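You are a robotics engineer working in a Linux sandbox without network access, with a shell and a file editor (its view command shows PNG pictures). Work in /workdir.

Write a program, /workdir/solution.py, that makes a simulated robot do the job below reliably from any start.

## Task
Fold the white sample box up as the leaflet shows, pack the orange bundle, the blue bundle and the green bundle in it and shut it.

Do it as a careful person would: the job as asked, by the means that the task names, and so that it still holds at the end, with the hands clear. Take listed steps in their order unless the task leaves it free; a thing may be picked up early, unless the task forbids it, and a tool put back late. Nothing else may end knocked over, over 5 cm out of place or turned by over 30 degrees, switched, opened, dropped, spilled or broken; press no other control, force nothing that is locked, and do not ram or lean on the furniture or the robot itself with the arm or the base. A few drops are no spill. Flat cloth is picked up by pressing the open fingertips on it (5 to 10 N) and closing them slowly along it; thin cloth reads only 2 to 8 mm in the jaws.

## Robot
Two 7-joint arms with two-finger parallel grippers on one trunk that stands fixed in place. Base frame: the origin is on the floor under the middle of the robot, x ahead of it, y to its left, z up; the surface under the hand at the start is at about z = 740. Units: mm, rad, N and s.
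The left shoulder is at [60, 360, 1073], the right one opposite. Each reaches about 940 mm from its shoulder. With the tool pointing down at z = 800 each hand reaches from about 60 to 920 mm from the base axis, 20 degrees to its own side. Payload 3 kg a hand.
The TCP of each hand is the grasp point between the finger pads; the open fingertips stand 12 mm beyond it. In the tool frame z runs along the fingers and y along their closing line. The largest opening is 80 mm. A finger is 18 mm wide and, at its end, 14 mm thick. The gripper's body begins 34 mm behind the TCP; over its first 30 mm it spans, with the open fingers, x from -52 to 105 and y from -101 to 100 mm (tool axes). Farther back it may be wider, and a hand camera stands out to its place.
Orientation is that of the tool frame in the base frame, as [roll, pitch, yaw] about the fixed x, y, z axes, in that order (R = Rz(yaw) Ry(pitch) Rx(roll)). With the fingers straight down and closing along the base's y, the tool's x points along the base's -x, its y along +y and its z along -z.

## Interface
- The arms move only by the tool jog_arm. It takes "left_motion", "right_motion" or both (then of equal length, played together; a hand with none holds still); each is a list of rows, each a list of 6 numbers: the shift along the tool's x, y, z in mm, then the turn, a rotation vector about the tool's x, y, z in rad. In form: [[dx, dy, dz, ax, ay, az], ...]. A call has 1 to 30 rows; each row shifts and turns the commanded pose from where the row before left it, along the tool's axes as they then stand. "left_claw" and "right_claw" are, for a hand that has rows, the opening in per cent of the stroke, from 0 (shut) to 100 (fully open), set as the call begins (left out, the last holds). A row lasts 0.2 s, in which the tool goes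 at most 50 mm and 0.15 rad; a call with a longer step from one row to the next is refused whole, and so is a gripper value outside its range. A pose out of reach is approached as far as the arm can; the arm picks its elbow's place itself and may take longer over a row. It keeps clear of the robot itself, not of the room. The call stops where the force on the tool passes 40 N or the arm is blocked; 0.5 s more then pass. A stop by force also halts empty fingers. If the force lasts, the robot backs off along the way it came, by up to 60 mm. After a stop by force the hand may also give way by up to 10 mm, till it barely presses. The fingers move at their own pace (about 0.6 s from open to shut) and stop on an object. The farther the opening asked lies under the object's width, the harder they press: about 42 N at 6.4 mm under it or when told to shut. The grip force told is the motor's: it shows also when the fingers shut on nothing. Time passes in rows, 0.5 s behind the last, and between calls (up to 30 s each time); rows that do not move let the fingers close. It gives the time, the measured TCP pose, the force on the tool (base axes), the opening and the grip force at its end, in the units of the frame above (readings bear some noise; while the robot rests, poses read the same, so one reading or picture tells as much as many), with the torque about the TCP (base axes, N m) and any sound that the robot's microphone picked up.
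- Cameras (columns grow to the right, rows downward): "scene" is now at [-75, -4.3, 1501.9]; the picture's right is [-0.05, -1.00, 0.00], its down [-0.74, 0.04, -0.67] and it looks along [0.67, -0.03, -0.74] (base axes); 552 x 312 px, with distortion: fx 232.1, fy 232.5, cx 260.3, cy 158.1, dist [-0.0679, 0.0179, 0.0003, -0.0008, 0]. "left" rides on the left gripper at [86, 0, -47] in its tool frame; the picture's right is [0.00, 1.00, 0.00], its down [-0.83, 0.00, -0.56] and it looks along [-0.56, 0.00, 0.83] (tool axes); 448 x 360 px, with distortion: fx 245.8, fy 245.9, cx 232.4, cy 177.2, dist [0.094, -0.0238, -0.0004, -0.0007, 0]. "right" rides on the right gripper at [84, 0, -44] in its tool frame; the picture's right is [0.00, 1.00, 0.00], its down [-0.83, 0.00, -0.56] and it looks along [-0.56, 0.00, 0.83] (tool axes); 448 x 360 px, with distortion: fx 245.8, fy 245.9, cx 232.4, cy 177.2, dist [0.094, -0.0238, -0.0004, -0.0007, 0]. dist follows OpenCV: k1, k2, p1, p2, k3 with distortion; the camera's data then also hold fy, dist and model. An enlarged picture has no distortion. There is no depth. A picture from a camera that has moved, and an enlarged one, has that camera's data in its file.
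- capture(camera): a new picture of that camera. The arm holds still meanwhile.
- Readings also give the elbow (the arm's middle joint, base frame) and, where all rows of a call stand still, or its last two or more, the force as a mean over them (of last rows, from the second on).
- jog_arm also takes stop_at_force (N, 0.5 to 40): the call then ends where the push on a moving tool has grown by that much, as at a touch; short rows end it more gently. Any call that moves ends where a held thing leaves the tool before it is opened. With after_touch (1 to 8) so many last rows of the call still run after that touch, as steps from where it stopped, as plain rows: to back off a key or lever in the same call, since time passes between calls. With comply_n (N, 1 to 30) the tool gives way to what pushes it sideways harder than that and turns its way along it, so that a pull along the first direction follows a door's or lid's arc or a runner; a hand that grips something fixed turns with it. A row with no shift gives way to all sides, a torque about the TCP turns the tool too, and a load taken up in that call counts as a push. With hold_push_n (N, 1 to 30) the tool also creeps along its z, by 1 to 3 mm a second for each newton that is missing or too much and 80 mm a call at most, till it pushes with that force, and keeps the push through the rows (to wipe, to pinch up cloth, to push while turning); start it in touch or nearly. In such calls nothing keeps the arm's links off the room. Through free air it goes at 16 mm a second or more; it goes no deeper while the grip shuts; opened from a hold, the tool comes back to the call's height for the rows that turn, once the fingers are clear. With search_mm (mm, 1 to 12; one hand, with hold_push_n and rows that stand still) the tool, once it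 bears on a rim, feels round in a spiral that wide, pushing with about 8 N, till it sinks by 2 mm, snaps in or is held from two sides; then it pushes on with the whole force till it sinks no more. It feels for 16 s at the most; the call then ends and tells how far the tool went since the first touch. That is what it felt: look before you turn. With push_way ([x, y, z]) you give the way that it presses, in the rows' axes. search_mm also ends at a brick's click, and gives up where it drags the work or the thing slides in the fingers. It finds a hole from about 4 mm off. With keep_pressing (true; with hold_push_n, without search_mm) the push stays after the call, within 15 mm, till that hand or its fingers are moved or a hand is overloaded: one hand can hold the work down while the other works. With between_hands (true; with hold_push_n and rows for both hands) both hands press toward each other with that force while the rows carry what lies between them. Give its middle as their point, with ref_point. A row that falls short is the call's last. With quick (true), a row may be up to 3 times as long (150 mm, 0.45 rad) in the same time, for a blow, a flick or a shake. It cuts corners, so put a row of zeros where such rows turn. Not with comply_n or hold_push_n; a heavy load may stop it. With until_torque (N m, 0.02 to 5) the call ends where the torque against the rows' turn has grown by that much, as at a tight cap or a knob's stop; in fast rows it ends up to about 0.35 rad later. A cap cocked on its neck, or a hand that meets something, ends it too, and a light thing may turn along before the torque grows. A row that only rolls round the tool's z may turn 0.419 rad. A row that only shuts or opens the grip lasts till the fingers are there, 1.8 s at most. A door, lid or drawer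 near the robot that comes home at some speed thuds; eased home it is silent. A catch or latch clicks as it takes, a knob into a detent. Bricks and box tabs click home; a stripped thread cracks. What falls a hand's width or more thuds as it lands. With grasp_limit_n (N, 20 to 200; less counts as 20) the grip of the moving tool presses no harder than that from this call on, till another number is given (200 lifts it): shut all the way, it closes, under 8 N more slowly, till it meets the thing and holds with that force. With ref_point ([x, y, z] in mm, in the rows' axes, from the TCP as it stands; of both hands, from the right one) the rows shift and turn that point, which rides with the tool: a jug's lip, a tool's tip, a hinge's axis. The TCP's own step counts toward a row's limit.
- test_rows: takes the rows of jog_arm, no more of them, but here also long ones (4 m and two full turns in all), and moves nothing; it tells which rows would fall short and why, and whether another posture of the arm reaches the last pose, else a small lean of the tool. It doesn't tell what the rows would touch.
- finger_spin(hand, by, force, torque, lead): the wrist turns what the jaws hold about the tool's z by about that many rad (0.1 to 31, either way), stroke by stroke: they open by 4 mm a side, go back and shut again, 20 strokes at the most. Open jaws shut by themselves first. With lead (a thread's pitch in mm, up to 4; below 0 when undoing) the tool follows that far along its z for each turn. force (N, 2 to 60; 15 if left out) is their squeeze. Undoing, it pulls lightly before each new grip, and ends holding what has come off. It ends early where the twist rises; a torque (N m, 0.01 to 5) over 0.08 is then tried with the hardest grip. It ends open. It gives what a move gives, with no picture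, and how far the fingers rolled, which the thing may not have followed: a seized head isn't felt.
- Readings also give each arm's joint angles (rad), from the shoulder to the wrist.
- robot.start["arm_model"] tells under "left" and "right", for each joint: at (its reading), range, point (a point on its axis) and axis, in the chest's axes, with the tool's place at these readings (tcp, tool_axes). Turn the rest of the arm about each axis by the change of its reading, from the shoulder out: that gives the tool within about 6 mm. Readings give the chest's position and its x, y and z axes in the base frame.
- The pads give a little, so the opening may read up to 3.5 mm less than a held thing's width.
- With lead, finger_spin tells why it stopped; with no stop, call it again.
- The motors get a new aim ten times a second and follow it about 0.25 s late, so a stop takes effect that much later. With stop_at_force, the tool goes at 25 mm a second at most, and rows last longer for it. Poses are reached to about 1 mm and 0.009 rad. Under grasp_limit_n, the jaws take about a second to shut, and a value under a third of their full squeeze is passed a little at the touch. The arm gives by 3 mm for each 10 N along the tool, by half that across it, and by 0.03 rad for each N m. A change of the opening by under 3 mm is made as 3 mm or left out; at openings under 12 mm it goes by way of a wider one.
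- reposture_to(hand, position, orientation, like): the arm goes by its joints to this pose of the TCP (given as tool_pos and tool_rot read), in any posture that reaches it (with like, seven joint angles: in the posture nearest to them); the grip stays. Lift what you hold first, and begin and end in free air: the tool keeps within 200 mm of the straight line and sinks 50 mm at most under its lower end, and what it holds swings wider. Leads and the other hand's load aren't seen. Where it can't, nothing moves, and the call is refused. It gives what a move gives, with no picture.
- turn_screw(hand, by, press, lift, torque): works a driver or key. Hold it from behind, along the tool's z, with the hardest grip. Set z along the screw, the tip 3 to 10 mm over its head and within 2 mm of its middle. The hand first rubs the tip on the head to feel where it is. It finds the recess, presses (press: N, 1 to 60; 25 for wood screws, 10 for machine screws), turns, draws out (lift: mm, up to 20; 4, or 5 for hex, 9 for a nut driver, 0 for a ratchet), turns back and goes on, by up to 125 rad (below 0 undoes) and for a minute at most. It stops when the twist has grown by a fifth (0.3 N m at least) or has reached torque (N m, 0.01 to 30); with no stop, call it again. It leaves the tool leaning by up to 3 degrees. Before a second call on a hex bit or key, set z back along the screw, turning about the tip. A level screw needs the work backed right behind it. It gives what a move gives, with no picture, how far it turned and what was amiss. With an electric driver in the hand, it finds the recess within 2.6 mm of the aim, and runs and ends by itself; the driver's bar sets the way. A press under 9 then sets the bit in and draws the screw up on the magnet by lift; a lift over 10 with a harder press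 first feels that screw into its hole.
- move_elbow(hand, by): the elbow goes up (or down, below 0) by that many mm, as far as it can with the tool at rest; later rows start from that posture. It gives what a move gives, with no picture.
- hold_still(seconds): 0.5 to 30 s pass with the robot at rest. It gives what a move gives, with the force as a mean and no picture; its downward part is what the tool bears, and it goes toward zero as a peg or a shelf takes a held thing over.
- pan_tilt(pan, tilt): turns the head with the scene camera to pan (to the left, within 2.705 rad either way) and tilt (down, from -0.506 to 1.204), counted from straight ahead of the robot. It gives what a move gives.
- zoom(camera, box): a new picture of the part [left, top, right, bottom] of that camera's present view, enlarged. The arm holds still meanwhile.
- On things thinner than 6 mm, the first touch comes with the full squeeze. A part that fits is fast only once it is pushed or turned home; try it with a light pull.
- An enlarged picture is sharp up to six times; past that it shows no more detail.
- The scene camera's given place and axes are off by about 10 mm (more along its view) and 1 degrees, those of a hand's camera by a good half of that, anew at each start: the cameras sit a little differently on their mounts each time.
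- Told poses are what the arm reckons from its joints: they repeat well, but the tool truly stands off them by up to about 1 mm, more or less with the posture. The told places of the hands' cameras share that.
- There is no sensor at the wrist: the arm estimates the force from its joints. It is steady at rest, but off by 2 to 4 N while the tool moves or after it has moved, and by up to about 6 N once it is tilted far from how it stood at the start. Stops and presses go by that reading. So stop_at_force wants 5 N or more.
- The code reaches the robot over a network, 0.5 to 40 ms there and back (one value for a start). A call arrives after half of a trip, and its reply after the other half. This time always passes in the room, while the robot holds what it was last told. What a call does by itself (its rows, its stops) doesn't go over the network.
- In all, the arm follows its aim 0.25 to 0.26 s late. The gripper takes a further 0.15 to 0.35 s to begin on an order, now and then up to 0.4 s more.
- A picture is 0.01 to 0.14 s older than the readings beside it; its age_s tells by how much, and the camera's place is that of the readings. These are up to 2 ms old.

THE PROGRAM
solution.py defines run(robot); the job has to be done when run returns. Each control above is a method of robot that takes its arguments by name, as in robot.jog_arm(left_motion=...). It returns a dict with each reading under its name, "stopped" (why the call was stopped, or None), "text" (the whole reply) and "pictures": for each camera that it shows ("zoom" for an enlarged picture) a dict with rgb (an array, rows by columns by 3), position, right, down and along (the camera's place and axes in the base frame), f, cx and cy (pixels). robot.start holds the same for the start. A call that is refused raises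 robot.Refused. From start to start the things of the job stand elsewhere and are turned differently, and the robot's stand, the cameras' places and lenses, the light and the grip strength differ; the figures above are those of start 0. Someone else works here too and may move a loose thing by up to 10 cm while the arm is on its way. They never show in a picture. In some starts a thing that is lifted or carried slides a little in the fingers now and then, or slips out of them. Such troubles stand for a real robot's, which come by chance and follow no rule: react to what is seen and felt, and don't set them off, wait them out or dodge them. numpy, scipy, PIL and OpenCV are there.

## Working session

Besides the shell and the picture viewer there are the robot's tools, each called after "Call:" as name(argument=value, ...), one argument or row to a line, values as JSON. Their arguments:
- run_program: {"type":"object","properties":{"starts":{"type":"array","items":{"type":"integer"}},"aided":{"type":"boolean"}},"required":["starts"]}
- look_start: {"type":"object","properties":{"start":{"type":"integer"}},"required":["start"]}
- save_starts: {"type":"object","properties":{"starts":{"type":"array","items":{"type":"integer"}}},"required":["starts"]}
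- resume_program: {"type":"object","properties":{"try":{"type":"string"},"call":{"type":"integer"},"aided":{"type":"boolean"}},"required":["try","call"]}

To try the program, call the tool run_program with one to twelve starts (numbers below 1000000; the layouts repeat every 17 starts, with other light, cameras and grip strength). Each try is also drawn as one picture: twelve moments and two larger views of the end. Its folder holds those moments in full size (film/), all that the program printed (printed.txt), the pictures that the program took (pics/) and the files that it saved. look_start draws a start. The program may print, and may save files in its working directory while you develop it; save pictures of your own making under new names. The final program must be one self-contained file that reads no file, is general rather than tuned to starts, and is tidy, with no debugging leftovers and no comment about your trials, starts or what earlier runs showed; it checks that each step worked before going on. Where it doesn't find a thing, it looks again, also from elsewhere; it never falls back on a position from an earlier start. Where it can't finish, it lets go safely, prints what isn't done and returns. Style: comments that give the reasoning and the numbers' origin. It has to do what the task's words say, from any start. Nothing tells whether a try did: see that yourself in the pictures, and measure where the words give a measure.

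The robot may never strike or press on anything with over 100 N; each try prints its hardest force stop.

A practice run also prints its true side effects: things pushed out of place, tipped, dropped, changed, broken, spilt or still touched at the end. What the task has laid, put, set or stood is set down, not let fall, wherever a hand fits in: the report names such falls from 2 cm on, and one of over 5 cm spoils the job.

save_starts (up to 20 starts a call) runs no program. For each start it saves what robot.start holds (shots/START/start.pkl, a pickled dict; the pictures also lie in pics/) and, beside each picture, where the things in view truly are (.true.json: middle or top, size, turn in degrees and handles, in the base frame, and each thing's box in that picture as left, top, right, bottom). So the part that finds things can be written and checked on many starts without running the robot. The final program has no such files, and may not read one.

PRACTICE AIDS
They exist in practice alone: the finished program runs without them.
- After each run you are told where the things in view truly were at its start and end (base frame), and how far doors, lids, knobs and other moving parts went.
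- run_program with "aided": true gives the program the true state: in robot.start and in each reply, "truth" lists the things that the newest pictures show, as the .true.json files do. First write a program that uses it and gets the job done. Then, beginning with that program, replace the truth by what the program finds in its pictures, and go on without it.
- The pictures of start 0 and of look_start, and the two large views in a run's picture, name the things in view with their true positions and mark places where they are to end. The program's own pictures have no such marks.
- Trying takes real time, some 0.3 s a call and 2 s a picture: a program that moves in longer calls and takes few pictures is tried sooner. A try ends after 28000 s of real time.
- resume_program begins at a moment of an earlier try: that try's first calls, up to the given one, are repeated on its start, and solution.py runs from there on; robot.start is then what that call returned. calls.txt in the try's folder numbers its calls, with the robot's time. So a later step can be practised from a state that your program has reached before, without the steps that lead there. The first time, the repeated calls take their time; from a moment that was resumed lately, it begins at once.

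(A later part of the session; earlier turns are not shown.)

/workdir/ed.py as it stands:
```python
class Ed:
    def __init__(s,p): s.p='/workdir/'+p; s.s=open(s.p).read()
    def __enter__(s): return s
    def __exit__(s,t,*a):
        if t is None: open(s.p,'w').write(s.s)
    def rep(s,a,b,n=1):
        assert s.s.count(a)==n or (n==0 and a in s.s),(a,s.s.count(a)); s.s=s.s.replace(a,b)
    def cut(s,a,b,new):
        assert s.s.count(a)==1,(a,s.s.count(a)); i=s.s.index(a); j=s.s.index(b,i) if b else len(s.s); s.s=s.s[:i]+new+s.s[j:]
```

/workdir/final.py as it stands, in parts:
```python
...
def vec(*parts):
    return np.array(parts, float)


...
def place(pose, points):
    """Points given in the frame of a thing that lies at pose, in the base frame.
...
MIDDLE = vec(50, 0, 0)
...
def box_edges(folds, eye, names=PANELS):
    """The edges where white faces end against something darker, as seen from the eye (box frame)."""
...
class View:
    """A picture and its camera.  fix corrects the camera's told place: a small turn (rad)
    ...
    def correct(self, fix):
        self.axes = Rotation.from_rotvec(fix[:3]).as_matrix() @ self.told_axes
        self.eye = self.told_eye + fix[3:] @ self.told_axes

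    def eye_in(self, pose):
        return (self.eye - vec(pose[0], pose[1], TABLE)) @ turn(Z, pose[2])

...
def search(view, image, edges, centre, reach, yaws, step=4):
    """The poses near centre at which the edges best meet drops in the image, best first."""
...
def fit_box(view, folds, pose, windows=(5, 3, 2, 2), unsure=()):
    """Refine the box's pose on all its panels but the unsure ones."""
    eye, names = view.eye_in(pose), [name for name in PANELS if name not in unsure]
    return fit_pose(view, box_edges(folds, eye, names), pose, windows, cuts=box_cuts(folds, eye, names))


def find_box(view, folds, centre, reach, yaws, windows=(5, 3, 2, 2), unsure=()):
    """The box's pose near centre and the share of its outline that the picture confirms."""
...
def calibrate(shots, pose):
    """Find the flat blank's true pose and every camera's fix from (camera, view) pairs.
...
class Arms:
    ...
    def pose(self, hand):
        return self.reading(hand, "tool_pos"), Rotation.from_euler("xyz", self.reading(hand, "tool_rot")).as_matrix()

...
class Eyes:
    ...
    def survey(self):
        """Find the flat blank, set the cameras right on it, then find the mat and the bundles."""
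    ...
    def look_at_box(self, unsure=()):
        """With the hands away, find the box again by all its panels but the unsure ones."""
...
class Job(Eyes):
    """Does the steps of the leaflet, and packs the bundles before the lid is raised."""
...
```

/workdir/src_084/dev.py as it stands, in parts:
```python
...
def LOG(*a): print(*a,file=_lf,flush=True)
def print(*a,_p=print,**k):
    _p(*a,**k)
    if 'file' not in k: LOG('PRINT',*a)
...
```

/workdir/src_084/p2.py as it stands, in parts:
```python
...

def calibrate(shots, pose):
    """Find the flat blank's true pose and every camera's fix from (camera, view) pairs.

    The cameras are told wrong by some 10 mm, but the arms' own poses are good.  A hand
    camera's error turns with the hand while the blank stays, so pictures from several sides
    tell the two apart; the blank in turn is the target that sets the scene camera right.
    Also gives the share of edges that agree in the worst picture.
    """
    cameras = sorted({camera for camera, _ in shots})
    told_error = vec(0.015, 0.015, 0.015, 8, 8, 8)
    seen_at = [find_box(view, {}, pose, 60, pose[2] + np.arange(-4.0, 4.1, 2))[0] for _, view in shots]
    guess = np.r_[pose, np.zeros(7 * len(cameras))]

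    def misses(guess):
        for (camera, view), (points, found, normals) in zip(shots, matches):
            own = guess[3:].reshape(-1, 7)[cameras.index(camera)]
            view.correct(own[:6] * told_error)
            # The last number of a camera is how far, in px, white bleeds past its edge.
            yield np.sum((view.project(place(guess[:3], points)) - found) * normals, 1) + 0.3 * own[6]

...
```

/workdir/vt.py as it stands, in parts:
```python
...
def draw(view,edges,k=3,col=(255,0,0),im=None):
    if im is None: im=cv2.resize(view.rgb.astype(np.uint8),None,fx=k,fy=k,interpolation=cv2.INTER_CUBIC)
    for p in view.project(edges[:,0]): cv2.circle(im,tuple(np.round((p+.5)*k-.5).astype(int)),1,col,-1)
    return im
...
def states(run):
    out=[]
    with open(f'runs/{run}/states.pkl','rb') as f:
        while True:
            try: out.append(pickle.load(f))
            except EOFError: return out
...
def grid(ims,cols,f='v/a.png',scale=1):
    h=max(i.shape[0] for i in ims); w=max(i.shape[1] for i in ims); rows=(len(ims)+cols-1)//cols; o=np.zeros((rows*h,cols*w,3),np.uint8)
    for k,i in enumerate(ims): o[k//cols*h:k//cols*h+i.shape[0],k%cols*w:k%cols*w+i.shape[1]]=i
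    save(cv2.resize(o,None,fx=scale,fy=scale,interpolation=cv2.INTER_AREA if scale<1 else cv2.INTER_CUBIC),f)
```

View /workdir/runs/084_start1038/film.png

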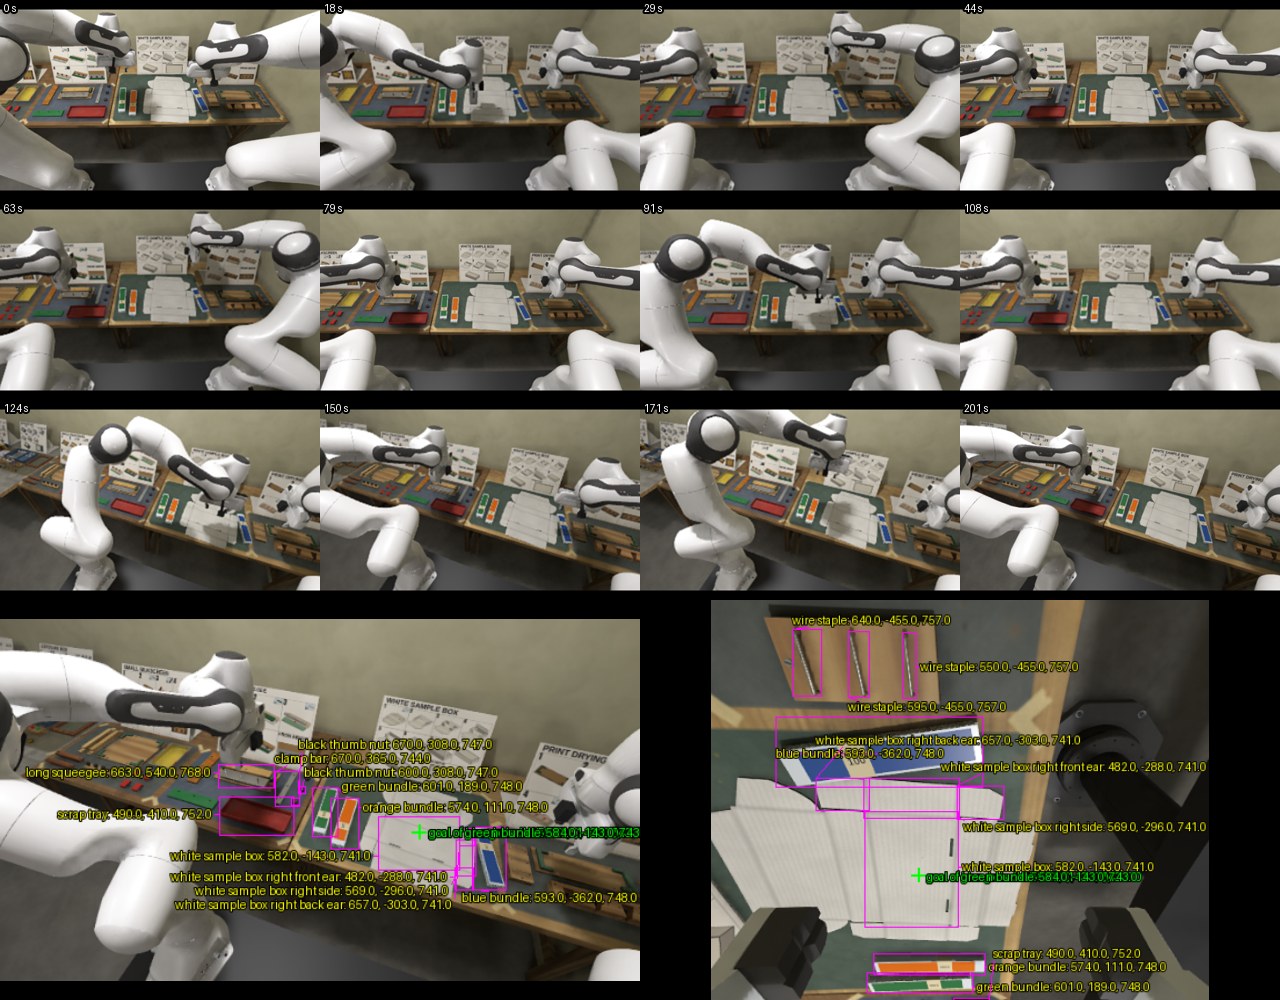

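```bash
cd /workdir; cat vt.py | head -60; cat runs/084_start1038/pics/007_left.json; echo; cat runs/084_start1038/pics/029_zoom.json; echo; cat mont.py
```

```text
import os,json,glob,time,pickle,sys,re
for p in ('p1','p2'): exec(open(f'src/{p}.py').read())
np.set_printoptions(precision=2,suppress=True,linewidth=200)
def load(f):
    c=json.load(open(f.replace('.png','.json'))); c['rgb']=cv2.imread(f)[:,:,::-1].copy(); return c
def truth(i):
    T={}
    for f in glob.glob(f"shots/{i if os.path.isdir(f'shots/{i}') else i%17}/pics/*.true.json"):
        d=json.load(open(f)); d=d if isinstance(d,list) else d.get('things',d)
        for t in d: T[t['name']]=t
    return T
def tpose(t,a=0): return vec(*t['centre'][:2],t['yaw']+a)
def draw(view,edges,k=3,col=(255,0,0),im=None):
    if im is None: im=cv2.resize(view.rgb.astype(np.uint8),None,fx=k,fy=k,interpolation=cv2.INTER_CUBIC)
    for p in view.project(edges[:,0]): cv2.circle(im,tuple(np.round((p+.5)*k-.5).astype(int)),1,col,-1)
    return im
def save(im,f='v/a.png'): cv2.imwrite(f,np.ascontiguousarray(im[:,:,::-1]))
def states(run):
    out=[]
    with open(f'runs/{run}/states.pkl','rb') as f:
        while True:
            try: out.append(pickle.load(f))
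            except EOFError: return out
KEY={'RF':('ear',-1,-1),'RB':('ear',-1,1),'LF':('ear',1,-1),'LB':('ear',1,1),'RS':('side',-1),'LS':('side',1),'FW':'front wall','WT':'wall top','IW':'inner wall','BW':'back wall','LID':'lid','TK':'tuck','RW':('wing',-1),'LW':('wing',1)}
def tfolds(s): return {KEY[k]:v for k,v in s['T'].items() if k in KEY}
def sview(s): return View(s['pic'],s['fix'][s['cam']])
def grid(ims,cols,f='v/a.png',scale=1):
    h=max(i.shape[0] for i in ims); w=max(i.shape[1] for i in ims); rows=(len(ims)+cols-1)//cols; o=np.zeros((rows*h,cols*w,3),np.uint8)
    for k,i in enumerate(ims): o[k//cols*h:k//cols*h+i.shape[0],k%cols*w:k%cols*w+i.shape[1]]=i
    save(cv2.resize(o,None,fx=scale,fy=scale,interpolation=cv2.INTER_AREA if scale<1 else cv2.INTER_CUBIC),f)
{"position": [730.8, 68.6, 1037.4], "right": [1.0, 0.0029, -0.0035], "down": [0.0045, -0.8247, 0.5656], "along": [-0.0014, -0.5656, -0.8247], "f": 245.8, "cx": 232.4, "cy": 177.2, "fy": 245.9, "dist": [0.094, -0.0238, -0.0004, -0.0007, 0], "model": "radial", "age_s": 0.025}
{"position": [-77.8, -1.8, 1497.9], "right": [-0.0207, -0.9998, 0.0], "down": [-0.7704, 0.016, -0.6374], "along": [0.6372, -0.0132, -0.7706], "f": 742.5, "cx": 170.2, "cy": 181.8, "age_s": 0.045}
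import sys
from PIL import Image
def mont(files,out,cols=2,scale=1.0):
    ims=[Image.open(f).convert('RGB') if isinstance(f,str) else f for f in files]
    ims=[i.resize((int(i.width*scale),int(i.height*scale)),Image.LANCZOS) for i in ims]
    w=max(i.width for i in ims);h=max(i.height for i in ims)
    rows=(len(ims)+cols-1)//cols
    M=Image.new('RGB',(w*cols,h*rows))
    for k,i in enumerate(ims): M.paste(i,((k%cols)*w,(k//cols)*h))
    M.save(out)
if __name__=='__main__':
    mont(sys.argv[4:],sys.argv[1],int(sys.argv[2]),float(sys.argv[3]))
```

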